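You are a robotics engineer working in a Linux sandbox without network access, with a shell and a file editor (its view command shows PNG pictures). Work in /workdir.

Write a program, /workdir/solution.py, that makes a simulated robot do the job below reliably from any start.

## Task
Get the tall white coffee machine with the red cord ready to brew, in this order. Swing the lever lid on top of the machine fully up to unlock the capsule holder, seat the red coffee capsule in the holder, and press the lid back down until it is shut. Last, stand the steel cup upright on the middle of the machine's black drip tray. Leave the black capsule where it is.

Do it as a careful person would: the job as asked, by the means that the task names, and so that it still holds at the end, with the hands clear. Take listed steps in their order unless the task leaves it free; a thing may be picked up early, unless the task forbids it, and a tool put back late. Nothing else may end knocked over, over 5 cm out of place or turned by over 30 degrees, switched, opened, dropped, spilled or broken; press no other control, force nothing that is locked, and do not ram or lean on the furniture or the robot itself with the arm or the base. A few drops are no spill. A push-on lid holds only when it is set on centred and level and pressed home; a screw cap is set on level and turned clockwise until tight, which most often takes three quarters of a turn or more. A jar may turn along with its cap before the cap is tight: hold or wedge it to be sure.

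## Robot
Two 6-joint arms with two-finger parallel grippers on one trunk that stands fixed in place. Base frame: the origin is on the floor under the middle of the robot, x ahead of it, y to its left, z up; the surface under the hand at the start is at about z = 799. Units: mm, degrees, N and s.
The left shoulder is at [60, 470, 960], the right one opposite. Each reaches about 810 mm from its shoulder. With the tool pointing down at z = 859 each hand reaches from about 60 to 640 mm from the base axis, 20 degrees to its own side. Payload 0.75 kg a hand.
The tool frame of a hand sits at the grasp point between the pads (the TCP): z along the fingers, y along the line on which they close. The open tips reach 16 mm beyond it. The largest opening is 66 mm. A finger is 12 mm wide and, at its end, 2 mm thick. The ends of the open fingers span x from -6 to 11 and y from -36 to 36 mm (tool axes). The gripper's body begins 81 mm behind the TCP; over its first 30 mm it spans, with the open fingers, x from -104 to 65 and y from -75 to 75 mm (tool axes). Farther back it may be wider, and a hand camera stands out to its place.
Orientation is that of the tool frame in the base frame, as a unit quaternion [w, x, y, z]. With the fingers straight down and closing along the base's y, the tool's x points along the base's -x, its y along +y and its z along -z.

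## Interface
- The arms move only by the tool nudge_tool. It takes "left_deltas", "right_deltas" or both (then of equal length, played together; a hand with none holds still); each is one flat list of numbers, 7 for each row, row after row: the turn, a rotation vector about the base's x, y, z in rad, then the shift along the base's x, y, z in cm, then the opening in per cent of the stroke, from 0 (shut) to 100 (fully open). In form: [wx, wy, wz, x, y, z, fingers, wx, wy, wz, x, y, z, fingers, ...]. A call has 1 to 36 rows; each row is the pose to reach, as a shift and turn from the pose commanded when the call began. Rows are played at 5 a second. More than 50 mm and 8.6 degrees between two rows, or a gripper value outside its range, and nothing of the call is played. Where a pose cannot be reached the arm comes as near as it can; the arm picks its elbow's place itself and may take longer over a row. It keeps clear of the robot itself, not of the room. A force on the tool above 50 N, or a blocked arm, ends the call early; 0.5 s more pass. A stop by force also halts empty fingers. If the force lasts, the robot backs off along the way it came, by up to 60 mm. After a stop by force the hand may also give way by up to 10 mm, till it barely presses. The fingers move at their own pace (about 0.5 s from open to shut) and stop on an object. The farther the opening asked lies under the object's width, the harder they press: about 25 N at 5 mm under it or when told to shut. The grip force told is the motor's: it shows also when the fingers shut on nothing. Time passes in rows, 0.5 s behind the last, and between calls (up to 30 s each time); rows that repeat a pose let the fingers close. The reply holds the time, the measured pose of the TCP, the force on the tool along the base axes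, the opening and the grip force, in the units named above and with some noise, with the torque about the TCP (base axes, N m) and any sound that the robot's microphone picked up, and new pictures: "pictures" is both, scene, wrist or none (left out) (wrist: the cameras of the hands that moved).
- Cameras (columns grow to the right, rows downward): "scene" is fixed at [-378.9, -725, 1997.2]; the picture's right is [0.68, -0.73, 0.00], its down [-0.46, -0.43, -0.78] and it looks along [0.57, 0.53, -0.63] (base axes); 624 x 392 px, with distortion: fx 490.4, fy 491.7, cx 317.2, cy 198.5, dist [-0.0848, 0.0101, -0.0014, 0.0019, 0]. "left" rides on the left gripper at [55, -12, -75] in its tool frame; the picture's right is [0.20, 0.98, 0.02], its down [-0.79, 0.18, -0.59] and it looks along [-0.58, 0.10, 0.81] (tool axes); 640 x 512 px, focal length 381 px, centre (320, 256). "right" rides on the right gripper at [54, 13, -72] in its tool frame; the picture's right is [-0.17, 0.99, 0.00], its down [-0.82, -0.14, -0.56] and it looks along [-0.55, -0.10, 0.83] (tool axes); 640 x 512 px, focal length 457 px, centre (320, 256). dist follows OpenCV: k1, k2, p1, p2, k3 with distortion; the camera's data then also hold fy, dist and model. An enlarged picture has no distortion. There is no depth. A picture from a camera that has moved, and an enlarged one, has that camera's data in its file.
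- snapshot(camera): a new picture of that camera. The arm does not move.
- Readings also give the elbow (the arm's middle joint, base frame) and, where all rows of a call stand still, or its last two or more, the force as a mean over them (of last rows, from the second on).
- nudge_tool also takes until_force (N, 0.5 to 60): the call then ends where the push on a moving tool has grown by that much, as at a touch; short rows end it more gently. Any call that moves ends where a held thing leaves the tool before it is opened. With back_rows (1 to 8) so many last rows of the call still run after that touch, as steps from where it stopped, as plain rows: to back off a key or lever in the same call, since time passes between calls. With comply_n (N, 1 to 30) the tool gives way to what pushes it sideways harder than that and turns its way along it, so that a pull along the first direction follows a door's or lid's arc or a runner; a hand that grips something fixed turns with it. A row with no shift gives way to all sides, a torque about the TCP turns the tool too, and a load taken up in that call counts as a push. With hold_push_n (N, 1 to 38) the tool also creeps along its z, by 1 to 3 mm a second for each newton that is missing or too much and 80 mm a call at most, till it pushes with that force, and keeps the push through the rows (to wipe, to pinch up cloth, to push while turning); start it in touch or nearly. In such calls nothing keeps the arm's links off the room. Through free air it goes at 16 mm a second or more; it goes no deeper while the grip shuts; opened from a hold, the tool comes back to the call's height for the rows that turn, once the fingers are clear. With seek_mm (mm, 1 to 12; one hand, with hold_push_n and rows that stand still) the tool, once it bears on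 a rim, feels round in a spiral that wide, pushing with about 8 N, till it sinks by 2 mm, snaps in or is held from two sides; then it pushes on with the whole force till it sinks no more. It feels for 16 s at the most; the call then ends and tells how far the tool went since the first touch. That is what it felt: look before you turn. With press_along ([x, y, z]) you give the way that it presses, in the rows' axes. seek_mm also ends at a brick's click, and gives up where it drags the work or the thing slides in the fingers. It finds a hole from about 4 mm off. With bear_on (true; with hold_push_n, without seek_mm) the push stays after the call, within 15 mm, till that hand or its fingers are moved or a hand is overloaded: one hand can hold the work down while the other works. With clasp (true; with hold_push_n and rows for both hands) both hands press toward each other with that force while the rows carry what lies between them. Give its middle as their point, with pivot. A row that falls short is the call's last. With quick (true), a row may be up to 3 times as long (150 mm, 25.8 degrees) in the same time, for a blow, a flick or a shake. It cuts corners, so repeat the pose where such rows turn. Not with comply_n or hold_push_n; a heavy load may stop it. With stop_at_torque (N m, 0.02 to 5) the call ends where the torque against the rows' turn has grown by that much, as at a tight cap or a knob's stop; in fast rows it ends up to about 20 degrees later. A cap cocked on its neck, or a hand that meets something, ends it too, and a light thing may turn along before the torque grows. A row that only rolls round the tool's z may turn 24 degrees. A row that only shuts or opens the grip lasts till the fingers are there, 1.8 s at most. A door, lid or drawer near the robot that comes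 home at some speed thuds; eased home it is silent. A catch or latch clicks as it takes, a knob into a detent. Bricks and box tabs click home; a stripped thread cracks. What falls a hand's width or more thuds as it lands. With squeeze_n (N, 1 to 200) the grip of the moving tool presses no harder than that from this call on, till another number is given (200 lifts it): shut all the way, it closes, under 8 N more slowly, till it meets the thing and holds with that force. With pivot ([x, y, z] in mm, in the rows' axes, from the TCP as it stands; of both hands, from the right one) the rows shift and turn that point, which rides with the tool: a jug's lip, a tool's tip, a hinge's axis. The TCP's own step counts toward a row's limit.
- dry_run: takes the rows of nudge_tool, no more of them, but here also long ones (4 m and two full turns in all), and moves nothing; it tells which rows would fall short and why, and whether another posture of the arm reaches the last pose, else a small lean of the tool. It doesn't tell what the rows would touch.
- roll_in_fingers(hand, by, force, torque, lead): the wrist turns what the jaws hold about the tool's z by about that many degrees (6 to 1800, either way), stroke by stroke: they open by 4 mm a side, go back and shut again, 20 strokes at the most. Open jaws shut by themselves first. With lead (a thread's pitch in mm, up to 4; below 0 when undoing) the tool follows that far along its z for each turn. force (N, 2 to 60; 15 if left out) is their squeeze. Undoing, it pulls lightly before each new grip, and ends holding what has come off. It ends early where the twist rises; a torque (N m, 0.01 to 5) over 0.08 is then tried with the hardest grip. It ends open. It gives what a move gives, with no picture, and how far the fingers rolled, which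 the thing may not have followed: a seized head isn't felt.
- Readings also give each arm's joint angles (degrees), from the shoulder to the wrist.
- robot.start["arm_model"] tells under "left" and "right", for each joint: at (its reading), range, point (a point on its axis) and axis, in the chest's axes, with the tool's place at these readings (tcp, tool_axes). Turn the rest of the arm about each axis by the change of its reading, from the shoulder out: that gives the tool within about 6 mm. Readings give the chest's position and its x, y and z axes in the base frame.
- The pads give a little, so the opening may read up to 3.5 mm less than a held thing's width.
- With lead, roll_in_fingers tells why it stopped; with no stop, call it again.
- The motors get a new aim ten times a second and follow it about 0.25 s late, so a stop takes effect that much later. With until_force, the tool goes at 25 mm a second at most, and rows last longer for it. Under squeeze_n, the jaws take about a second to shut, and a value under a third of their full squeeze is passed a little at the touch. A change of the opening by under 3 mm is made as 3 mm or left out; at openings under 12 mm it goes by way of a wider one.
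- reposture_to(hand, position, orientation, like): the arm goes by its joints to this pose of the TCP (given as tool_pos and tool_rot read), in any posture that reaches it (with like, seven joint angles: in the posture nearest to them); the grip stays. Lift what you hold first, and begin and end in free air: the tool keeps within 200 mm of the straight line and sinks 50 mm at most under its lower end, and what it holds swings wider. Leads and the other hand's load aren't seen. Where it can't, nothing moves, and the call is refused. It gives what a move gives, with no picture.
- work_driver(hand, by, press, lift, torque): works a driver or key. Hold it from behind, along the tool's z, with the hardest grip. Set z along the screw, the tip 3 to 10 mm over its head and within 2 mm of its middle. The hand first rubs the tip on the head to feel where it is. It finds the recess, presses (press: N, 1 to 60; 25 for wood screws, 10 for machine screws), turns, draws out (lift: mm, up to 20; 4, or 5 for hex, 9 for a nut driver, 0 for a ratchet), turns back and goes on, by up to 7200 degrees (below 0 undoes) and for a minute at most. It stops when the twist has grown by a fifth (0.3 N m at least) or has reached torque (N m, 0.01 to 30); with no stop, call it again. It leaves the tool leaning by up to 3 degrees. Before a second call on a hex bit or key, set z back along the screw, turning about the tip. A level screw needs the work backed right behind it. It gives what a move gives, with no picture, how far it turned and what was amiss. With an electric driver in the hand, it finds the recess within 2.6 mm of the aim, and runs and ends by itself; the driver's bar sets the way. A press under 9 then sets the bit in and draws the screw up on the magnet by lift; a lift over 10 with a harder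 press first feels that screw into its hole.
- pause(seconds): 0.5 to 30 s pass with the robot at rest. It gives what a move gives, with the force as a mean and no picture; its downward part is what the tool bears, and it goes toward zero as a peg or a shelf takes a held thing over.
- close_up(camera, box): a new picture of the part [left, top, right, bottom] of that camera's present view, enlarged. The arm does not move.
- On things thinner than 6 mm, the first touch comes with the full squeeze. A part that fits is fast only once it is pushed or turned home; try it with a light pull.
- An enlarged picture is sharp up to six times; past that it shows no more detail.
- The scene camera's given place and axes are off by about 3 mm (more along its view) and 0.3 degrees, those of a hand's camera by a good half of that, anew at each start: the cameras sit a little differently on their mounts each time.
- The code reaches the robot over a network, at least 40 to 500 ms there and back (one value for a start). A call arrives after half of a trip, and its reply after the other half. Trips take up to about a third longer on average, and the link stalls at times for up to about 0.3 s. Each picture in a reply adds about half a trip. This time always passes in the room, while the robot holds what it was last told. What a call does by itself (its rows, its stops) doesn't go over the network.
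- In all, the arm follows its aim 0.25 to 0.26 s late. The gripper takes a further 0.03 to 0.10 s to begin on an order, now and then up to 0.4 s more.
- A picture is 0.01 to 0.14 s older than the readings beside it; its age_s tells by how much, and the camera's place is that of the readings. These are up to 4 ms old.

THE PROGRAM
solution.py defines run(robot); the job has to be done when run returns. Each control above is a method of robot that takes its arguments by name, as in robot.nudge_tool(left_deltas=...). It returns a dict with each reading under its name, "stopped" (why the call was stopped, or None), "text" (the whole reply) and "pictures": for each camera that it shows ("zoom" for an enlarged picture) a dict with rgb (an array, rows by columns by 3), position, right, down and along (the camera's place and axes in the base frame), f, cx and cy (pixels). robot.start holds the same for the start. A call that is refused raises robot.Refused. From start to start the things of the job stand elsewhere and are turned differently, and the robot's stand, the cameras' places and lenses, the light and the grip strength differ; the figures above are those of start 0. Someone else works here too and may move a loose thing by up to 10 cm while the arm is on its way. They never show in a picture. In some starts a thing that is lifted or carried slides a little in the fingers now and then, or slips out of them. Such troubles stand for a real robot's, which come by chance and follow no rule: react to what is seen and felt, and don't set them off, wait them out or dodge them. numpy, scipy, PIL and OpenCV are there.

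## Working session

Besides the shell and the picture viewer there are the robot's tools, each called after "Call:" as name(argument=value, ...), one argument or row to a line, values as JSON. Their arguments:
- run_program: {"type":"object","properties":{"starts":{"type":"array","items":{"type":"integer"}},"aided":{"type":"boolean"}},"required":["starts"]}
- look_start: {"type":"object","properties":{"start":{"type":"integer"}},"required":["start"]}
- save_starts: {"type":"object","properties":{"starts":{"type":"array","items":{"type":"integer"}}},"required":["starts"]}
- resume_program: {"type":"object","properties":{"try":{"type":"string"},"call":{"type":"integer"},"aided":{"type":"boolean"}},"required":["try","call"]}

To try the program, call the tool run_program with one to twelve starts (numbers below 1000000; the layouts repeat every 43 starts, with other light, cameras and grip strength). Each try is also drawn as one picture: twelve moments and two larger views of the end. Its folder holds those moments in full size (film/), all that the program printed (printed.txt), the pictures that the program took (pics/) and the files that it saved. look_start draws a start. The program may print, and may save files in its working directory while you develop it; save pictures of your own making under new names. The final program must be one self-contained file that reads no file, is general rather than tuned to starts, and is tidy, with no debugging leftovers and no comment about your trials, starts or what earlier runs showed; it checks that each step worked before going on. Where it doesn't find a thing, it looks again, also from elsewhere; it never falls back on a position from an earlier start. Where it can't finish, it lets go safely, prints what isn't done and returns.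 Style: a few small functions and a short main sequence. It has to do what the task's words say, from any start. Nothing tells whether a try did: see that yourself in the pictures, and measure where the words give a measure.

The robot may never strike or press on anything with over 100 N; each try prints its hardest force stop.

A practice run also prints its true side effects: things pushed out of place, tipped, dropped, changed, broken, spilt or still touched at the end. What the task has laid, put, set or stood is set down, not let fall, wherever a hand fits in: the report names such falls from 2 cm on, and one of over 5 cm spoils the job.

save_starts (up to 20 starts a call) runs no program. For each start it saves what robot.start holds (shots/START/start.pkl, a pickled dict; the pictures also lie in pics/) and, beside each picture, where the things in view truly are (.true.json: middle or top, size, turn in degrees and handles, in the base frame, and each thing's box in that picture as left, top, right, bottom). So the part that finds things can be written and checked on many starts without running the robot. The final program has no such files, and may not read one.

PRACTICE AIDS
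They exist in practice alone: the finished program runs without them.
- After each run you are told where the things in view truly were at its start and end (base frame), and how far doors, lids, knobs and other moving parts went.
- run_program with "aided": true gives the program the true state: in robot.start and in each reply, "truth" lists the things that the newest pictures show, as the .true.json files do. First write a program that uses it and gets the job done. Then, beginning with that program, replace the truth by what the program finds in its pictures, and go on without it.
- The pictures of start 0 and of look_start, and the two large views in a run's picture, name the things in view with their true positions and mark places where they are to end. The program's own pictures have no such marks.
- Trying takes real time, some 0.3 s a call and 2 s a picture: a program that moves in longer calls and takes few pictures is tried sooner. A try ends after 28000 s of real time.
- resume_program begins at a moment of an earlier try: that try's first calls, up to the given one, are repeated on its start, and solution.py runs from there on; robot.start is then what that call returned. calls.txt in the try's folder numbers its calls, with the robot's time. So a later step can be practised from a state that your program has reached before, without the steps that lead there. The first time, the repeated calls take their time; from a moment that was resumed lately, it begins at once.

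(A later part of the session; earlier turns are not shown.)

```bash
cd /workdir && ls -la . src dev runs | head -120 && cat build.sh && cat src/1_base.py src/2_arm.py
```

```text
.:
total 76
drwxr-xr-x  8 agent agent  4096 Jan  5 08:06 .
drwxr-xr-x 22 root  root   4096 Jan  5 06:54 ..
-rwxr-xr-x  1 agent agent   249 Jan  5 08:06 build.sh
drwxr-xr-x  2 agent agent  4096 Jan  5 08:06 dev
drwxr-xr-x  2 agent agent  4096 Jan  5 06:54 pics
drwxr-xr-x 18 agent agent  4096 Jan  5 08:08 runs
drwxr-xr-x 62 agent agent  4096 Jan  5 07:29 shots
-rw-r--r--  1 agent agent 38152 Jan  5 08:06 solution.py
drwxr-xr-x  2 agent agent  4096 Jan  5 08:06 src
drwxr-xr-x  3 agent agent  4096 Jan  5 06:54 start0

dev:
total 5924
drwxr-xr-x 2 agent agent    4096 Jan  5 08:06 .
drwxr-xr-x 8 agent agent    4096 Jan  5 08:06 ..
-rw-r--r-- 1 agent agent   44884 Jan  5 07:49 ba.pkl
-rw-r--r-- 1 agent agent    5602 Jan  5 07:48 ba.py
-rw-r--r-- 1 agent agent    1480 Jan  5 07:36 e2.py
-rw-r--r-- 1 agent agent    1088 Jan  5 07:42 e3.py
-rw-r--r-- 1 agent agent     616 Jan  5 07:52 e4.py
-rw-r--r-- 1 agent agent     670 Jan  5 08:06 e5.py
-rw-r--r-- 1 agent agent     937 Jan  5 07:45 fr.py
-rw-r--r-- 1 agent agent    1327 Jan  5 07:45 fr2.py
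-rw-r--r-- 1 agent agent     867 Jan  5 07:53 g.py
-rw-r--r-- 1 agent agent    2235 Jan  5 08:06 hooks.py
-rw-r--r-- 1 agent agent    1317 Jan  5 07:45 kin.py
-rw-r--r-- 1 agent agent    3300 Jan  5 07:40 lib0.py
-rw-r--r-- 1 agent agent 2151891 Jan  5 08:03 m1.png
-rw-r--r-- 1 agent agent 3772496 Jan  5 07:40 m2.png
-rw-r--r-- 1 agent agent     232 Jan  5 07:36 mf.py
-rw-r--r-- 1 agent agent     637 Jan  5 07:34 mont.py
-rw-r--r-- 1 agent agent     557 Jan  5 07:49 pe.py
-rw-r--r-- 1 agent agent     901 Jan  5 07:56 pe2.py
-rw-r--r-- 1 agent agent    1577 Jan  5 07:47 rect.py
-rw-r--r-- 1 agent agent    1250 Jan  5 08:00 t1.py
-rw-r--r-- 1 agent agent     890 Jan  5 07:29 tab.py
-rw-r--r-- 1 agent agent    2527 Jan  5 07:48 vis0.py

runs:
total 72
drwxr-xr-x 18 agent agent 4096 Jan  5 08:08 .
drwxr-xr-x  8 agent agent 4096 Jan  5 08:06 ..
drwxr-xr-x  3 agent agent 4096 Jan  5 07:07 002_start1
drwxr-xr-x  4 agent agent 4096 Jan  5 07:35 005_start0
drwxr-xr-x  4 agent agent 4096 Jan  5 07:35 005_start1
drwxr-xr-x  4 agent agent 4096 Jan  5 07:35 005_start44
drwxr-xr-x  4 agent agent 4096 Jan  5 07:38 006_start29
drwxr-xr-x  4 agent agent 4096 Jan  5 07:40 007_start29
drwxr-xr-x  4 agent agent 4096 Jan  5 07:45 008_start21
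drwxr-xr-x  4 agent agent 4096 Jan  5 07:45 008_start3
drwxr-xr-x  4 agent agent 4096 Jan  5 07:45 008_start46
drwxr-xr-x  4 agent agent 4096 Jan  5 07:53 009_start29
drwxr-xr-x  4 agent agent 4096 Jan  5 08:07 010_start0
drwxr-xr-x  4 agent agent 4096 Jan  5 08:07 010_start10
drwxr-xr-x  4 agent agent 4096 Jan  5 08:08 010_start15
drwxr-xr-x  4 agent agent 4096 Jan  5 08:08 010_start23
drwxr-xr-x  4 agent agent 4096 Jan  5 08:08 010_start37
drwxr-xr-x  4 agent agent 4096 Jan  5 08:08 010_start57

src:
total 48
drwxr-xr-x 2 agent agent  4096 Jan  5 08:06 .
drwxr-xr-x 8 agent agent  4096 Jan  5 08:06 ..
-rw-r--r-- 1 agent agent  4266 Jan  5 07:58 1_base.py
-rw-r--r-- 1 agent agent  8184 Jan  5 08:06 2_arm.py
-rw-r--r-- 1 agent agent 11487 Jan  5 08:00 3_vision.py
-rw-r--r-- 1 agent agent 11310 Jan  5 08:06 4_things.py
#!/bin/bash
# build.sh [final | extra files]
cd /workdir
if [ "$1" = final ]; then cat src/[1-9]_*.py | grep -v '#D$' > solution.py; else cat src/[1-9]_*.py "$@" dev/hooks.py > solution.py; fi
python3 -m py_compile solution.py && rm -rf __pycache__
"""Gets the capsule coffee machine ready: lid up, red capsule in, lid down, cup on the tray.

Units are mm and degrees, poses are 4x4 matrices. The scene camera finds things roughly; a hand's
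camera then measures them from close by, which cancels the error in that arm's readings.
"""
from itertools import product

import cv2
import numpy as np
from scipy.ndimage import map_coordinates
from scipy.optimize import least_squares
from scipy.spatial.transform import Rotation

X, Y, Z = np.eye(3)


class Trouble(Exception):
    """A step did not work out; it may be tried again."""


# ---------------------------------------------------------------- geometry

def shift(*offset):
    pose = np.eye(4)
    pose[:3, 3] = np.hstack(offset)
    return pose


def turn(axis, angle=1):
    pose = np.eye(4)
    pose[:3, :3] = cv2.Rodrigues(np.radians(angle * np.asarray(axis, float)))[0]
    return pose


def about(pivot, motion):
    return shift(pivot) @ motion @ shift(-pivot)


def apply(pose, points):
    return np.asarray(points) @ pose[:3, :3].T + pose[:3, 3]


def rotation_between(start, end):
    return Rotation.from_matrix(end[:3, :3] @ start[:3, :3].T).as_rotvec(degrees=True)


def blend(start, end, part):
    """The pose that lies this part of the way from start to end."""
    swing = about(start[:3, 3], turn(rotation_between(start, end), part))
    return shift(part * (end - start)[:3, 3]) @ swing @ start


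def distance(a, b):
    return np.linalg.norm((a - b)[:3, 3])


def heading_of(vector):
    return np.degrees(np.arctan2(vector[1], vector[0]))


def tilt_of(pose):
    return np.degrees(np.arccos(np.clip(pose[2, 2], -1, 1)))


def tool(point, heading, pitch):
    """A hand pose whose fingers point along heading, pitch degrees below level."""
    return shift(point) @ turn(Z, heading) @ turn(Y, 90 + pitch)


def slab(centre, half, radius=0.0, axis=2, steps=4):
    """Corner points of a box whose edges along one axis are rounded."""
    i, j = [k for k in range(3) if k != axis]
    points = []
    for a, b, c in product((-1, 1), repeat=3):
        for angle in np.linspace(0, np.pi / 2, steps + 1 if radius else 1):
            point = np.zeros(3)
            point[i] = a * (half[i] - radius + radius * np.cos(angle))
            point[j] = b * (half[j] - radius + radius * np.sin(angle))
            point[axis] = c * half[axis]
            points.append(point)
    return np.unique(np.round(points, 3), axis=0) + centre


def ring(radius, height, count=32):
    angles = np.linspace(0, 2 * np.pi, count, endpoint=False)
    return np.c_[radius * np.cos(angles), radius * np.sin(angles), np.full(count, height)]


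# ---------------------------------------------------------------- shapes
# The machine's frame: origin on the counter under its middle, x towards its back, z up.
# A part is (corners of a convex solid, +1 if darker than its surroundings, the way it faces).

TRAY = np.array([-77.0, 0, 67])
HOLDER = np.array([-50.0, 0, 305])
HINGE = np.array([25.0, 0, 335])
LID_OPEN = 100
HEAD = np.r_[slab((-32, 0, 257), (83, 60, 32), 40), slab((-32, 0, 257), (71, 48, 48), 28)]
TAB = slab((-110.5, 0, 346), (13, 17, 2.3), 2, axis=1, steps=2)
STRIPES = [(slab(TRAY + 9 * k * X, (2, 34.5, 0)), -1, Z) for k in range(-3, 4)]
BODY_PARTS = [(slab(TRAY, (63, 65, 0), 40), 1, Z),
              (slab((-116.3, 0, 272), (0, 17.7, 6.1)), 1, -X),
              (slab((-13.5, 60.5, 257), (30, 1, 36.3), 17, axis=1), 1, Y),
              (slab((-13.5, -60.5, 257), (30, 1, 36.3), 17, axis=1), 1, -Y)]
SHUT_PARTS = BODY_PARTS + [(TAB, 1, None)]
OPEN_PARTS = BODY_PARTS + [(slab(HOLDER + 6.3 * Z, (29.3, 29.3, 6.3), 1.5, steps=1), 1, None),
                           (slab((27.8, 0, 313.5), (11, 29, 8.5), 1.5, steps=1), 1, None)]

# The capsule's frame: origin in the middle of its flange. The cup's: in the middle of its rim.
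CAPSULE_PARTS = [(np.r_[ring(19.5, -1), ring(19.5, 1)], 1, None),
                 (np.r_[ring(13, -27), ring(17, -1)], 1, None)]

# The finger on the tool's +y side, shut.
FINGER = np.array([(x, y, z) for xs, ys, z in [((-1, 9.5), (0, 2), 16), ((-21, 19), (5, 22), -35),
                                               ((-27, 28), (7, 26), -52), ((-20, 20), (8, 27), -62)]
                   for x in xs for y in ys])


# ---------------------------------------------------------------- the arms

UPPER_ARM, FOREARM, HAND, ELBOW_KINK, STROKE = 305.85, 300.0, 199.7, 11.23, 66.0
JOINT_RANGE = np.array([(-165, -95, 26, -150, 14, -160), (165, 68, 172, 150, 121, 160)])
FRICTION = np.array([0.22, 0.72, 0.43, 0.22, 0.27, 0.22])  # degrees by which each joint trails its aim


def droop(joints):
    """The degrees by which its weight bends each joint."""
    upper, fore = np.sin(np.radians([joints[1] + ELBOW_KINK, joints[1] + joints[2]]))
    return np.array([0, 0.45 * upper + 0.35 * fore, 0.35 * fore, 0, 0, 0])


class Arm:
    """One arm. Its poses are true ones: offset and skew say how far its readings lie off them."""

    def __init__(self, robot, side):
        self.robot, self.side = robot, side
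        self.sign = 1 if side == 'right' else -1
        self.shoulder = np.add(robot.start['arm_model'][side]['point'][1], robot.start['chest position'])
        self.offset, self.skew = np.zeros(3), np.eye(4)
        self.opening = STROKE
        self.held, self.held_at = None, None
        self.drag = np.zeros(6)
        self.read(robot.start)
        self.goal = self.joints
        self.aim = self.joints - droop(self.joints)
        self.command = self.forward(self.aim)
        picture = robot.start['pictures'][side]
        self.eye = apply(np.linalg.inv(self.reading), picture['position'])
        self.sight = np.asarray(picture['along']) @ self.reading[:3, :3]

    def read(self, reply):
        w, x, y, z = reply[self.side + '_tool_rot']
        self.reading = shift(reply[self.side + '_tool_pos'])
        self.reading[:3, :3] = Rotation.from_quat([x, y, z, w]).as_matrix()
        self.joints = self.inverse(self.reading)
        self.gap = reply[self.side + '_finger_gap']

    def forward(self, joints):
        upper = shift(self.shoulder) @ turn(Z, joints[0]) @ turn(Y, joints[1] + ELBOW_KINK)
        fore = upper @ shift(UPPER_ARM * Z) @ turn(Y, joints[2] - ELBOW_KINK) @ shift(FOREARM * Z)
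        return fore @ turn(Z, joints[3]) @ turn(Y, joints[4]) @ turn(Z, joints[5]) @ shift(HAND * Z)

    def inverse(self, reading):
        wrist = apply(reading, -HAND * Z) - self.shoulder
        span = np.linalg.norm(wrist)
        lean, at_shoulder, at_wrist = np.degrees(np.arccos(np.clip(
            [wrist[2] / span, (UPPER_ARM ** 2 + span ** 2 - FOREARM ** 2) / (2 * UPPER_ARM * span),
             (FOREARM ** 2 + span ** 2 - UPPER_ARM ** 2) / (2 * FOREARM * span)], -1, 1)))
        hand = turn(Y, -lean - at_wrist) @ turn(Z, -heading_of(wrist)) @ reading
        return np.array([heading_of(wrist), lean - at_shoulder - ELBOW_KINK, at_shoulder + at_wrist + ELBOW_KINK,
                         heading_of(hand[:, 2]), tilt_of(hand), heading_of((-hand[2, 0], hand[2, 1]))])

    def true(self, reading):
        return shift(self.offset) @ about(reading[:3, 3], self.skew) @ reading

    @property
    def pose(self):
        return self.true(self.reading)

    def correct(self, pose):
        """Takes note that the hand has been seen to be at this pose."""
        self.offset = (pose - self.reading)[:3, 3]
        self.skew = turn(rotation_between(self.reading, pose))
        note('  correct', self.side, self.offset, rotation_between(self.reading, pose))  #D

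    def solve(self, pose):
        return self.inverse(shift(-self.offset) @ about(pose[:3, 3], self.skew.T) @ pose)

    def ease(self, pose):
        """By how many degrees the joints stay inside their range at this pose."""
        joints = self.solve(pose)
        return min((joints - JOINT_RANGE[0]).min(), (JOINT_RANGE[1] - joints).min())

    def bearing(self, point):
        return heading_of(point - self.shoulder)

    def play(self, commands, **options):
        """Sends commanded poses to the robot, and gives its reply."""
        for first in range(0, len(commands), 36):
            batch = commands[first:first + 36]
            rows = [np.r_[np.radians(rotation_between(self.command, pose)), (pose - self.command)[:3, 3] / 10,
                          100 * self.opening / STROKE] for pose in batch]
            reply = self.robot.nudge_tool(**{self.side + '_deltas': np.ravel(rows).tolist()}, **options)
            self.read(reply)
            self.command = batch[-1]
            if reply['stopped']:
                self.drag = np.zeros(6)
                self.resync()
                raise Trouble(f"the {self.side} arm was stopped: {reply['stopped']}")
        return reply

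    def resync(self):
        """Infers the motors' aim from where the free arm has come to rest."""
        lead = np.clip(self.aim + droop(self.joints) - self.joints, -FRICTION, FRICTION)
        self.aim = self.joints - droop(self.joints) + np.where(abs(self.drag) == 1, self.drag * FRICTION, lead)
        self.goal, self.command = self.joints, self.forward(self.aim)

    def follow(self, path, touching=False):
        """Moves along a path of joint angles, aiming ahead of each joint by its friction."""
        commands = [self.command]
        for joints in path:
            self.drag = np.clip(self.drag + (joints - self.goal) / 0.12, -1, 1)
            self.goal, self.aim = joints, joints + self.drag * FRICTION - droop(joints)
            start, end = commands[-1], self.forward(self.aim)
            rows = 1 + int(max(distance(start, end) / 48, np.linalg.norm(rotation_between(start, end)) / 8.3))
            commands += [blend(start, end, (k + 1) / rows) for k in range(rows)]
        reply = self.play(commands[1:])
        note('  mv', self.side[0], len(commands) - 1, self.pose[:3, 3], 'e', (self.reading - self.forward(self.goal))[:3, 3], 'q', self.joints.round().astype(int), 'F', np.array(reply[self.side + '_contact_force']).round().astype(int), self.gap)  #D
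        if not touching:
            self.resync()
        return reply

    def line(self, *poses, speed=60, touching=False):
        """Moves the hand straight through these poses, at speed mm a second."""
        path, start = [], self.true(self.forward(self.goal))
        for end in poses:
            rows = 1 + int(max(distance(start, end) * 5 / speed, np.linalg.norm(rotation_between(start, end)) / 5))
            path += [self.solve(blend(start, end, (k + 1) / rows)) for k in range(rows)]
            start = end
        return self.follow(path, touching)

    def settle(self, pose, speed=60, within=1.5):
        """Moves straight to a pose through free air, and makes up for what the arm falls short."""
        for _ in range(3):
            self.line(pose, speed=speed)
            if distance(pose, self.pose) < within:
                break

    def swing(self, joints):
        """Moves smoothly to these joint angles."""
        start, pace = self.goal, 3.5 if self.held else 6
        rows = 2 + int(np.max(np.abs(joints - start) * (1.5, 1.2, 1, 0.6, 1, 0.6)) / pace)
        self.follow([start + (joints - start) * np.sin(np.pi / 2 * (k + 1) / rows) ** 2 for k in range(rows)])

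    def lag(self):
        """How far the hand lies off its goal after a move in touch."""
        return (self.reading - self.forward(self.goal))[:3, 3]

    def fingers(self, opening, squeeze=200):
        self.opening = opening
        self.play([self.command] * 3, squeeze_n=squeeze)
        note('  fingers', opening, self.gap)  #D

    def finger_solids(self, gap):
        return [(FINGER + gap / 2 * Y) * (1, side, 1) for side in (1, -1)]

    def vantage(self, target, heading, dip, span):
        """The hand pose at which its camera looks down by dip at the target, span mm away."""
        pose = tool(target, heading, dip + np.degrees(np.arctan2(-self.sight[0], self.sight[2])))
        return pose @ shift(-self.eye - span * self.sight)

    def look(self):
        self.read(self.robot.pause(seconds=0.5))
        picture = dict(self.robot.snapshot(camera=self.side)['pictures'][self.side])
        picture['position'] = apply(self.pose @ np.linalg.inv(self.reading), picture['position'])
        for axis in ('right', 'down', 'along'):
            picture[axis] = apply(self.skew, picture[axis])
        return View(picture, [apply(self.pose, solid) for solid in self.finger_solids(self.gap)])
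```

```bash
cd /workdir && cat src/3_vision.py
```

```text
# ---------------------------------------------------------------- fitting shapes to pictures

class View:
    """One picture, its camera, and the solids (base frame) that hide parts of it."""

    def __init__(self, picture, blockers=()):
        self.rgb = cv2.GaussianBlur(np.asarray(picture['rgb'], np.float32), (0, 0), 0.8)
        self.eye = np.array(picture['position'], float)
        self.axes = np.array([picture['right'], picture['down'], picture['along']])
        self.focal = np.array([picture['f'], picture.get('fy', picture['f'])])
        self.centre = np.array([picture['cx'], picture['cy']]) - 0.5
        self.dist = np.array(picture.get('dist', np.zeros(5)), float)
        hidden = np.zeros(self.rgb.shape[:2], np.uint8)
        for solid in blockers:
            hull = cv2.convexHull(self.pixels(solid).astype(np.int32))
            cv2.fillConvexPoly(hidden, hull, 1)
            cv2.polylines(hidden, [hull], True, 1, 24)
        self.hidden = hidden > 0

    def depth(self, points):
        return (np.asarray(points) - self.eye) @ self.axes[2]

    def pixels(self, points):
        local = (np.asarray(points) - self.eye) @ self.axes.T
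        x, y = (local[..., k] / np.maximum(local[..., 2], 5) for k in (0, 1))
        k1, k2, p1, p2, k3 = self.dist
        r = np.minimum(x * x + y * y, 3)
        gain = 1 + r * (k1 + r * (k2 + r * k3)) + 2 * p1 * y + 2 * p2 * x
        return np.stack([x * gain + p2 * r, y * gain + p1 * r], -1) * self.focal + self.centre

    def ray(self, pixel):
        """The step in space for each mm of depth, through this pixel."""
        flat = ((np.asarray(pixel) - self.centre) / self.focal).reshape(1, 1, 2)
        return np.append(cv2.undistortPoints(flat, np.eye(3), self.dist), 1) @ self.axes

    def channel(self, weights):
        return np.where(self.hidden, np.nan, self.rgb @ np.float32(weights))

    def grey(self):
        return self.channel((0, 0.4, 0.6))


def sample(image, pixels):
    return map_coordinates(image, [pixels[..., 1], pixels[..., 0]], order=1, cval=np.nan)


def covered(view, solid, points):
    """Which points fall, in the picture, on this convex solid."""
    hull = cv2.convexHull(view.pixels(solid).astype(np.float32))
    return np.array([cv2.pointPolygonTest(hull, tuple(p), True) > -1 for p in view.pixels(points)], bool)


def outline(view, solid, spacing):
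    """Points on a convex solid's silhouette, with their outward normals in the picture."""
    pixels = view.pixels(solid)
    first = cv2.convexHull(pixels.astype(np.float32), returnPoints=False)[:, 0]
    second = np.roll(first, -1)
    sides = pixels[second] - pixels[first]
    lengths = np.linalg.norm(sides, axis=1) + 1e-9
    ends = np.cumsum(lengths)
    stations = np.linspace(0, ends[-1], int(np.clip(ends[-1] / spacing, 12, 160)), endpoint=False)
    k = np.searchsorted(ends, stations, side='right')
    left = ((ends[k] - stations) / lengths[k])[:, None]
    return solid[first[k]] * left + solid[second[k]] * (1 - left), sides[k, ::-1] * (1, -1) / lengths[k, None]


def contour(view, pose, parts):
    """The visible outline points of all parts, with normals that point from dark to bright."""
    points, normals = [np.zeros((0, 3))], [np.zeros((0, 2))]
    for corners, sign, facing in parts:
        solid = apply(pose, corners)
        sight = view.eye - solid.mean(0)
        if facing is not None and sight @ pose[:3, :3] @ facing < 0.25 * np.linalg.norm(sight):
            continue
        on, out = outline(view, solid, 4 if sign > 0 else 12)
        seen = sample(view.hidden.astype(np.float32), view.pixels(on)) == 0
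        if parts is CAPSULE_PARTS:
            seen &= ~covered(view, apply(pose, next(c for c, _, _ in parts if c is not corners)), on)
        elif facing is Z:
            seen &= ~covered(view, apply(pose, HEAD), on)
        points.append(on[seen])
        normals.append(sign * out[seen])
    return np.concatenate(points), np.concatenate(normals)


def find_edges(image, pixels, normals, reach):
    """How far along each normal the picture turns brighter; NaN where it doesn't."""
    steps = np.arange(-reach - 1, reach + 1.01, 0.25)
    profile = sample(image, pixels[:, None] + steps[:, None] * normals[:, None])
    slope = np.nan_to_num(profile[:, 6:] - profile[:, :-6]) / 1.5
    peak = (slope[:, 1:-1] >= slope[:, 2:]) & (slope[:, 1:-1] >= slope[:, :-2]) & (slope[:, 1:-1] > 3)
    merit = peak * slope[:, 1:-1] * np.exp(-0.5 * (steps[4:-4] / reach) ** 2)
    return np.where(peak.any(1), steps[4:-4][merit.argmax(1)], np.nan)


def adjust(view, pose, points, misfit, spread, tolerance):
    """Moves pose, by about spread (3 shifts, 3 turns) at most, till the points' misfit is least."""
    def motion(x):
        return shift(x[:3] * spread[:3]) @ about(points.mean(0), turn(x[3:] * spread[3:]))

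    def residuals(x):
        miss = misfit(view.pixels(apply(motion(x), points))).ravel() / tolerance
        return np.r_[np.sign(miss) * np.sqrt(np.log1p(miss ** 2)), x]

    return motion(least_squares(residuals, np.zeros(6), ftol=1e-4).x) @ pose


def fit(view, image, pose, parts, spread, reaches=(12, 8, 5, 3)):
    """Draws the parts' outlines onto the picture's edges. Gives the pose and the share that match."""
    for reach in reaches + (None,):
        points, normals = contour(view, pose, parts)
        pixels = view.pixels(points)
        offsets = find_edges(image, pixels, normals, reach or 6)
        found = np.isfinite(offsets)
        if found.sum() < 16:
            return pose, 0.0
        if reach is None:
            return pose, np.mean(np.abs(offsets) < 2)
        edges, across = (pixels + offsets[:, None] * normals)[found], normals[found]
        pose = adjust(view, pose, points[found], lambda p: ((p - edges) * across).sum(1), spread, reach / 4)


def align(view, image, pose, parts, span):
    """A first match for fit: slides the outlines up to span pixels over the picture."""
    points, normals = contour(view, pose, parts)
    if len(points) < 16:
        return pose
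    level = np.log(cv2.GaussianBlur(image, (0, 0), 2) + 25)
    slides = np.array(list(product(np.arange(-span, span + 1, 3), repeat=2)))[:, None]
    pixels = view.pixels(points)
    matches = []
    for roll, scale in product((-4, 0, 4), (0.95, 1, 1.05)):
        placed = scale * (pixels - pixels.mean(0)) @ turn(Z, roll)[:2, :2] + pixels.mean(0)
        some, step = placed[::2] + slides, 4 * normals[::2]
        contrast = np.nan_to_num(sample(level, some + step) - sample(level, some - step), nan=0.2)
        merit = np.clip(contrast, -1, 0.6).mean(1)
        matches.append((merit.max(), placed + slides[merit.argmax()]))
    goal = max(matches, key=lambda match: match[0])[1]
    swing = np.cross(view.ray(pixels.mean(0)), view.ray(goal.mean(0))) / np.sum(view.ray(goal.mean(0)) ** 2)
    motion = about(view.eye, turn(np.degrees(swing)))
    return adjust(view, motion @ pose, apply(motion, points), lambda p: p - goal, (8, 8, 8, 3, 3, 3), 20)


def peaks(places, scores, apart, count):
    """Indices of the best places that lie apart from each other."""
    scores, best = np.nan_to_num(scores, nan=-np.inf), []
    for _ in range(count):
        best.append(scores.argmax())
        scores[np.linalg.norm(places - places[best[-1]], axis=1) < apart] = -np.inf
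    return best


# ---------------------------------------------------------------- recognising things

def machine_likeness(view, white, places, heading):
    """For each place, how well a dark tray and side panels on a white body show there."""
    def shade(points):
        pixels = view.pixels(places[:, None] + apply(turn(Z, heading), points))
        return np.nan_to_num(sample(white, pixels), nan=0.4)

    def contrast(bright, dark):
        return np.quantile(shade(bright), 0.35, axis=1) - np.quantile(shade(dark), 0.65, axis=1)

    merit = contrast(slab(TRAY - 6 * Z, (69, 72, 0), 44, steps=3), ring(48, 0, 10) + TRAY)
    merit += 0.5 * contrast(ring(30, 352, 6) - 45 * X, [TAB.mean(0)])
    for side in (-1, 1):
        panel = np.array([-13.5, 61 * side, 257])
        around = panel + [(-45, 0, -15), (-45, 0, 15), (-65, 0, 0), (42, 0, -15), (42, 0, 15)]
        sight = view.eye - places - 257 * Z
        facing = sight @ turn(Z, heading)[:3, 1] * side / np.linalg.norm(sight, axis=1)
        merit += np.clip(facing, 0, 0.6) * contrast(around, panel + ring(18, 0, 5)[:, [0, 2, 1]])
    return merit


def machine_candidates(view):
    """Rough poses at which the machine may stand on the counter, facing the robot; best first."""
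    white = (view.rgb / np.percentile(view.rgb, 97, axis=(0, 1))).min(2).clip(0, 0.9)

    def search(xs, ys, headings, count):
        places = np.array(list(product(xs, ys, [800.0])))
        merit = np.array([machine_likeness(view, white, places, heading) for heading in headings])
        return [(places[k], headings[merit[:, k].argmax()], merit[:, k].max())
                for k in peaks(places, merit.max(0), 60, count)]

    near = np.arange(-24, 25, 3)
    found = [search(place[0] + near, place[1] + near, heading + near[3:-3], 1)[0] for place, heading, _ in
             search(np.arange(250, 900, 12), np.arange(-1150, 300, 12), np.arange(-72, 49, 12), 6)]
    return [shift(place) @ turn(Z, heading) for place, heading, _ in sorted(found, key=lambda f: -f[2])]


def fit_machine(view, guess, parts, span, spread):
    image = view.grey()
    pose, _ = fit(view, image, align(view, image, guess, parts, span), parts, spread, (12, 12, 8, 5))
    pose, _ = fit(view, image, pose, parts + STRIPES, spread, (3, 3))
    return fit(view, image, pose, parts, spread, ())


def counter_grid(machine, height):
    """Points at this height over the stretch of counter that lies before the robot."""
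    grid = apply(machine, list(product(np.arange(-380, 130, 4), np.arange(-300, 1000, 4), [height])))
    return grid[grid[:, 0] > 150]


def dark_discs(view, places, inner, outer, count):
    """The places at which a dark disc stands out most from a brighter ring around it."""
    level = np.log(view.channel((0.5, 0.4, 0.1)) + 15)
    inside = sample(level, view.pixels(places[:, None] + np.r_[ring(inner, 0, 10), ring(inner / 2, 0, 3)]))
    around = sample(level, view.pixels(places[:, None] + ring(outer, 0, 16)))
    merit = np.quantile(around, 0.2, axis=1) - np.quantile(inside, 0.7, axis=1)
    return [places[k] for k in peaks(places, merit, outer, count) if merit[k] > 0.1]


def red_spots(view, places, count):
    """The places that are much redder than a ring around them."""
    redness = np.log((view.rgb[..., 0] + 8) / (view.rgb[..., 1] + 8))
    inside = sample(redness, view.pixels(places[:, None] + ring(10, 0, 8)))
    around = sample(redness, view.pixels(places[:, None] + ring(45, 0, 12)))
    merit = np.median(inside, axis=1) - np.quantile(around, 0.8, axis=1)
    return [places[k] for k in peaks(places, merit, 50, count) if merit[k] > 0.15]


def red_patches(view):
    """Middle and area of each strongly red patch in the picture."""
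    ratio = (view.rgb[..., 1] + 8) / (view.rgb[..., 0] + 8)
    red = ((ratio < 0.5) & (view.rgb[..., 0] > 40) & ~view.hidden).astype(np.uint8)
    patches = []
    for border in cv2.findContours(red, cv2.RETR_EXTERNAL, cv2.CHAIN_APPROX_SIMPLE)[0]:
        moments = cv2.moments(cv2.convexHull(border))
        if moments['m00'] > 6:
            patches.append((np.array([moments['m10'], moments['m01']]) / moments['m00'], moments['m00']))
    return patches
```

```bash
cd /workdir && cat src/4_things.py dev/hooks.py dev/e5.py
```

```text
class Capsule:
    """The red capsule: how it is recognised and held."""
    name = 'red capsule'
    radius, height = 19.5, 27.0
    parts = CAPSULE_PARTS
    opening, squeeze, held_gaps = STROKE, 12, (24, 44)
    final_pitch = 58

    def __init__(self):
        self.pose = None

    def candidates(self, view, machine):
        return [shift(place + 9 * Z) for place in red_spots(view, counter_grid(machine, 18), 3)]

    def measure(self, view, guess, tilt):
        """Its pose in this picture near the guess, or None. It may seem to lean by about tilt."""
        middle = apply(guess, -9 * Z)
        scale = view.focal[0] / view.depth(middle)
        patches = [(np.linalg.norm(pixel - view.pixels(middle)) / scale, pixel)
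                   for pixel, area in red_patches(view) if 500 < area / scale ** 2 < 2200]
        if not patches:
            return None
        pixel = min(patches, key=lambda patch: patch[0])[1]
        guess = shift(view.eye + view.ray(pixel) * view.depth(middle) - middle) @ guess
        image = view.channel((-0.8, 1, 0))
        reaches = tuple(max(3, round(scale * mm)) for mm in (6, 4, 2, 1, 0.7))
        pose, share = fit(view, image, guess, self.parts, (10, 10, 10, tilt, tilt, 0.1), reaches)
        return pose if share > 0.6 else None

    def grips(self, pitch):
        """Hand poses in its own frame that hold it across the flange."""
        return [tool(np.zeros(3), 0, pitch) @ shift(-4, 0, -4)]

    def body(self):
        return np.r_[ring(19.5, 0, 8), ring(13, -27, 8)]


class Cup:
    """The steel cup. It is too wide for the fingers, so they pinch its wall."""
    name = 'steel cup'
    opening, squeeze, held_gaps = 50, 200, (1, 22)
    final_pitch = 45
    wall = 2.5

    def __init__(self):
        self.pose = None
        self.radius, self.height = 34.5, 80.0

    @property
    def parts(self):
        return [(ring(self.radius - self.wall, 0), 1, None)]

    def candidates(self, view, machine):
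        return [shift(place) for place in dark_discs(view, counter_grid(machine, self.height), 24, 46, 5)]

    def measure(self, view, guess, tilt):
        """Its pose in this picture near the guess, or None. It may seem to lean by about tilt."""
        image = view.grey()
        scale = view.focal[0] / view.depth(guess[:3, 3])
        guess = align(view, image, guess, self.parts, min(32 * scale, 66))
        pose, share = fit(view, image, guess, self.parts, (40, 40, 40, tilt, tilt, 0.1), (10, 8, 5, 3))
        return pose if share > 0.65 else None

    def grips(self, pitch):
        """Hand poses in its own frame that pinch the wall to the left or to the right."""
        chord = 22 / np.tan(np.radians(pitch - 15)) + 8
        inner = self.radius - self.wall
        across = (np.sqrt(max(inner ** 2 - chord ** 2 / 4, 200)) + self.radius) / 2
        return [tool((chord / 2 - 8, side * across, -22), 0, pitch) @ shift(-9.5, 0, -16) for side in (1, -1)]

    def body(self):
        return np.concatenate([ring(self.radius, -self.height * k / 2, 12) for k in range(3)])


# ---------------------------------------------------------------- the workplace

# What the hands keep clear of, in the machine's frame: (middle, half sizes, corner radius).
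MACHINE_BLOCKS = [((0, 0, 33), (145, 75, 33), 45), ((75, 0, 130), (85, 50, 130), 15),
                  ((-32, 0, 257), (84, 62, 48), 40), ((-117, 0, 243), (4, 28, 9), 0),
                  ((-78, 0, 204), (8, 8, 10), 8), ((400, 0, 500), (240, 2000, 1000), 0)]
LID_BLOCKS = {False: ((-45, 0, 330), (80, 50, 26), 30), True: ((35, 0, 400), (40, 50, 85), 0)}
ROBOT_STAND = ((0, 0, 425), (195, 610, 425), 0)
# Points on the gripper's rail, its two cameras and the wrist, in the tool frame.
HAND_BODY = np.array(list(product((-22, 22), (-75, -38, 0, 38, 75), (-76, -106)))
                     + list(product((45, 66), (-22, 22), (-68, -86)))
                     + [(x, y, z) for x, z in ((-103, -92), (-82, -102), (-62, -112), (-110, -122))
                        for y in (-21, 0, 21)]
                     + list(product((-35, 40), (-35, 35), (-140, -200, -240))))


def block_distance(points, middle, half, radius):
    beyond = np.abs(points - middle) - half
    flat = beyond[:, :2] + radius
    sides = np.c_[np.linalg.norm(flat.clip(0), axis=1) + flat.max(1).clip(None, 0) - radius, beyond[:, 2]]
    return (np.linalg.norm(sides.clip(0), axis=1) + sides.max(1).clip(None, 0)).min()


def drawn_in(joints, shoulder):
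    """These joints with the upper arm swung back to that angle and the hand turned as before."""
    back = max(0, min(joints[1] - shoulder, JOINT_RANGE[1, 2] - joints[2]))
    return joints + back * np.array([0, -1, 1, 0, 0, 0])


class Workplace:
    """The robot, what it knows of the machine and the loose things, and its ways among them."""

    def __init__(self, robot):
        self.robot = robot
        self.right, self.left = Arm(robot, 'right'), Arm(robot, 'left')
        self.capsule, self.cup = Capsule(), Cup()
        self.machine, self.lid_up = None, False
        self.bystanders = []
        self.scene_skew = np.eye(4)
        self.scene = View(robot.start['pictures']['scene'])

    def scene_view(self, picture):
        turned = {axis: apply(self.scene_skew, picture[axis]) for axis in ('right', 'down', 'along')}
        return View({**picture, **turned})

    def overview(self):
        self.scene = self.scene_view(self.robot.snapshot(camera='scene')['pictures']['scene'])
        return self.scene

    def close_up(self, point, half_size):
        size = np.array(self.scene.rgb.shape[1::-1])
        half = np.clip(half_size * self.scene.focal[0] / self.scene.depth(point), 30, 190) * size / size[1]
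        middle = np.clip(self.scene.pixels(point), half, size - half)
        box = np.r_[middle - half, middle + half].astype(int).tolist()
        return self.scene_view(self.robot.close_up(camera='scene', box=box)['pictures']['zoom'])

    def room(self, points, but=None):
        """How far these points are from the nearest obstacle, leaving out the counter and one thing."""
        gaps = [block_distance(points, *ROBOT_STAND)]
        gaps += [block_distance(points, arm.shoulder - 50 * Z, (75, 75, 90), 75) for arm in (self.left, self.right)]
        gaps += [block_distance(points, place, (22, 22, 14), 22) for place in self.bystanders]
        for thing in (self.capsule, self.cup):
            if thing is not but and thing.pose is not None:
                half = (thing.radius, thing.radius, thing.height / 2)
                gaps.append(block_distance(apply(np.linalg.inv(thing.pose), points), -half[2] * Z, half, half[0]))
        if self.machine is not None:
            local = apply(np.linalg.inv(self.machine), points)
            gaps += [block_distance(local, *block) for block in MACHINE_BLOCKS + [LID_BLOCKS[self.lid_up]]]
        return min(gaps)

    def hand_room(self, arm, pose, gap, but=None, load=()):
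        """How far the hand, with the points of its load, is from the nearest obstacle or the counter."""
        fingers = np.concatenate(arm.finger_solids(gap))
        points = apply(pose, np.vstack([HAND_BODY, fingers, (fingers + np.roll(fingers, -4, 0)) / 2, *load]))
        above = np.inf if self.machine is None else points[:, 2].min() - self.machine[2, 3]
        return min(self.room(points, but), above + 5)

    def travel(self, arm, joints):
        """Swings the arm to these joints, drawing it in as far as it takes to pass everything."""
        load = [apply(arm.held_at, arm.held.body())] if arm.held else []

        def room(at):
            return self.hand_room(arm, arm.true(arm.forward(at)), arm.gap, arm.held, load)

        def shortfall(route):
            stops = [arm.joints] + route
            rooms = np.array([room(at) for a, b in zip(stops, route) for at in np.linspace(a, b, 14)])
            steps = np.arange(len(rooms))
            return (np.minimum(30, np.minimum(rooms[0] + steps, rooms[-1] + steps[::-1]) - 2) - rooms).max()

        routes = [[joints]]
        for shoulder in (20, 0, -20, -40, -60):
            out, back = drawn_in(arm.joints, shoulder), drawn_in(joints, shoulder)
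            routes += [[back, joints], [out, joints], [out, back, joints]]
        route = next((r for r in routes if shortfall(r) <= 0), None) or min(routes, key=shortfall)
        note(' travel', arm.side, [k for k, r in enumerate(routes) if r is route], shortfall(route))  #D
        for stop in route:
            if np.abs(stop - arm.joints).max() > 1.5:
                arm.swing(stop)

    def reach(self, arm, pose):
        if arm.ease(pose) < -8:
            raise Trouble(f'the {arm.side} hand cannot get to {pose[:3, 3].round()}')
        self.travel(arm, arm.solve(pose))

    def park(self, arm, outward=0):
        """Folds the arm back over the robot's stand, turned outward by so many degrees."""
        self.travel(arm, np.array([-arm.sign * outward, -62, 147, 0, 75, 0.0]))

    def uncover(self, point):
        """Parks each arm where it doesn't hide this point from the scene camera."""
        sight = np.linspace(point, self.scene.eye, 60)
        for arm in (self.right, self.left):
            def margin(outward):
                links = apply(shift(arm.shoulder) @ turn(Z, -arm.sign * outward),
                              [(-230, 0, 200), (-80, 0, 210), (60, 0, 220), (190, 0, 170), (130, 0, 60)])
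                return min(np.linalg.norm(sight[:, None] - links, axis=2).min(), 190) - abs(outward) / 10
            self.park(arm, max((0, -35, 35, 70, 105), key=margin))

    def find_machine(self):
        """Finds the machine with the scene camera, moving the arms out of its sight if need be."""
        for outward in (-self.right.joints[0], 105, -35, 35):
            self.park(self.right, outward)
            for rough in machine_candidates(self.overview())[:3]:
                view = self.close_up(apply(rough, (-45, 0, 190)), 210)
                guesses = [rough @ about(-60 * X, turn(Z, angle)) for angle in (0, -14, 14)]
                pose, share = max((fit_machine(view, guess, SHUT_PARTS, 24, (20, 20, 8, 0.2, 0.2, 8))
                                   for guess in guesses), key=lambda match: match[1])
                note('scene machine', pose[:3, 3], heading_of(pose[:, 0]), share)  #D
                if share > 0.7:
                    self.machine = shift(apply(pose, TRAY)) @ turn(Z, heading_of(pose[:, 0])) @ shift(-TRAY)
                    return
        raise Trouble('the coffee machine was not found')

    def spot(self, thing):
        """The thing's pose on the counter as the scene camera shows it now, or None."""
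        view = self.overview()
        for guess in thing.candidates(view, self.machine):
            pose = thing.measure(self.close_up(guess[:3, 3], 100), guess, 0.2)
            if pose is not None:
                stretch = (guess[2, 3] - view.eye[2]) / (pose[2, 3] - view.eye[2])
                note('spot', thing.name, view.eye + stretch * (pose[:3, 3] - view.eye), 'stretch%', 100 * stretch)  #D
                if 0.85 < stretch < 1.15:
                    if thing is self.cup:
                        thing.radius = thing.wall + stretch * (thing.radius - thing.wall)
                    return shift(view.eye + stretch * (pose[:3, 3] - view.eye))
        return None


# ======== development hooks
import pickle, time, re, traceback
np.set_printoptions(suppress=True, linewidth=250)
DEV = dict(n=0, t=0, truth={}, ov=0, calls=[])
def note(*a):
    s = ' '.join(str(np.round(x, 2 if abs(x) < 1 else 1)) if isinstance(x, float) else str(np.round(x, 1)) if isinstance(x, np.ndarray) else str(x) for x in a)
    s = re.sub(r'(?<=\S) +', ' ', s).replace('[ ', '[').replace('. ', ' ').replace('.]', ']')
    open('log.txt', 'a').write(f"{DEV['n']} {s}\n")
def tru(name):
    t = DEV['truth'].get(name)
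    return t and ' '.join(f'{k}={t[k]}'.replace('.0', '') for k in ('centre', 'tilt', 'now', 'at') if k in t)
class Spy:
    def __init__(s, robot):
        s._r = robot; s.start = robot.start; s.Refused = robot.Refused; s._t(robot.start)
    def _t(s, r):
        for t in r.get('truth') or []: DEV['truth'][t['name']] = {**t, 'at': DEV['n']}
    def __getattr__(s, name):
        f = getattr(s._r, name)
        def g(**k):
            r = f(**k); DEV['n'] += 1; s._t(r); DEV['t'] = r.get('time_s', DEV['t'])
            extra = {a: b for a, b in r.items() if not re.match(r'(left|right)(_| joints)|chest|time_s|text|truth|pictures|[\d.]+ times', a) and b}
            if extra: note('  !!', name, extra)
            if 'time_s' in r: DEV['calls'].append((name, k, {a: b for a, b in r.items() if a not in ('pictures', 'truth', 'text')}))
            return r
        return g
_fit = fit
def fit(view, image, pose, parts, spread, reaches=(12, 8, 5, 3)):
    out, share = _fit(view, image, pose, parts, spread, reaches)
    if len(parts) < 4 or reaches == ():
        im = np.ascontiguousarray((view.rgb * np.where(view.hidden, 1, 1)[..., None] + view.hidden[..., None] * np.array([0, 0, 50])).clip(0, 255).astype('u1'))
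        for u in view.pixels(contour(view, out, parts)[0]): cv2.circle(im, (int(u[0] + .5), int(u[1] + .5)), 1, (0, 255, 0), -1)
        cv2.putText(im, '%d %.2f' % (DEV['n'], share), (5, 40), 0, .8, (255, 255, 0), 2); DEV['ov'] += 1
        cv2.imwrite('ov_%03d_%03d.jpg' % (DEV['n'], DEV['ov']), im[..., ::-1])
    return out, share
_run = run
def run(robot):
    try: _run(Spy(robot))
    finally:
        note('END t', DEV['t']); pickle.dump(DEV['calls'], open('calls.pkl', 'wb'))


def run(robot):
    w = Workplace(robot)
    w.park(w.left)
    w.find_machine(); note(tru('capsule coffee machine'), DEV['truth']['capsule coffee machine']['yaw'] + 90)
    for t, n in ((w.capsule, 'coffee capsule'), (w.cup, 'steel cup')):
        t.pose = w.spot(t); note(tru(n), DEV['truth'][n]['size'], 2 * t.radius)
    a = w.right
    for target, dip, span in (((-105, 0, 215), 45, 300), ((-95, 0, 165), 33, 250)):
        w.reach(a, w.machine @ a.vantage(target, 0, dip, span))
        seen, share = fit_machine(a.look(), w.machine, SHUT_PARTS, 75, (15, 15, 15, 3, 3, 3))
        note('share', share)
        a.correct(w.machine @ np.linalg.inv(seen) @ a.pose)
```

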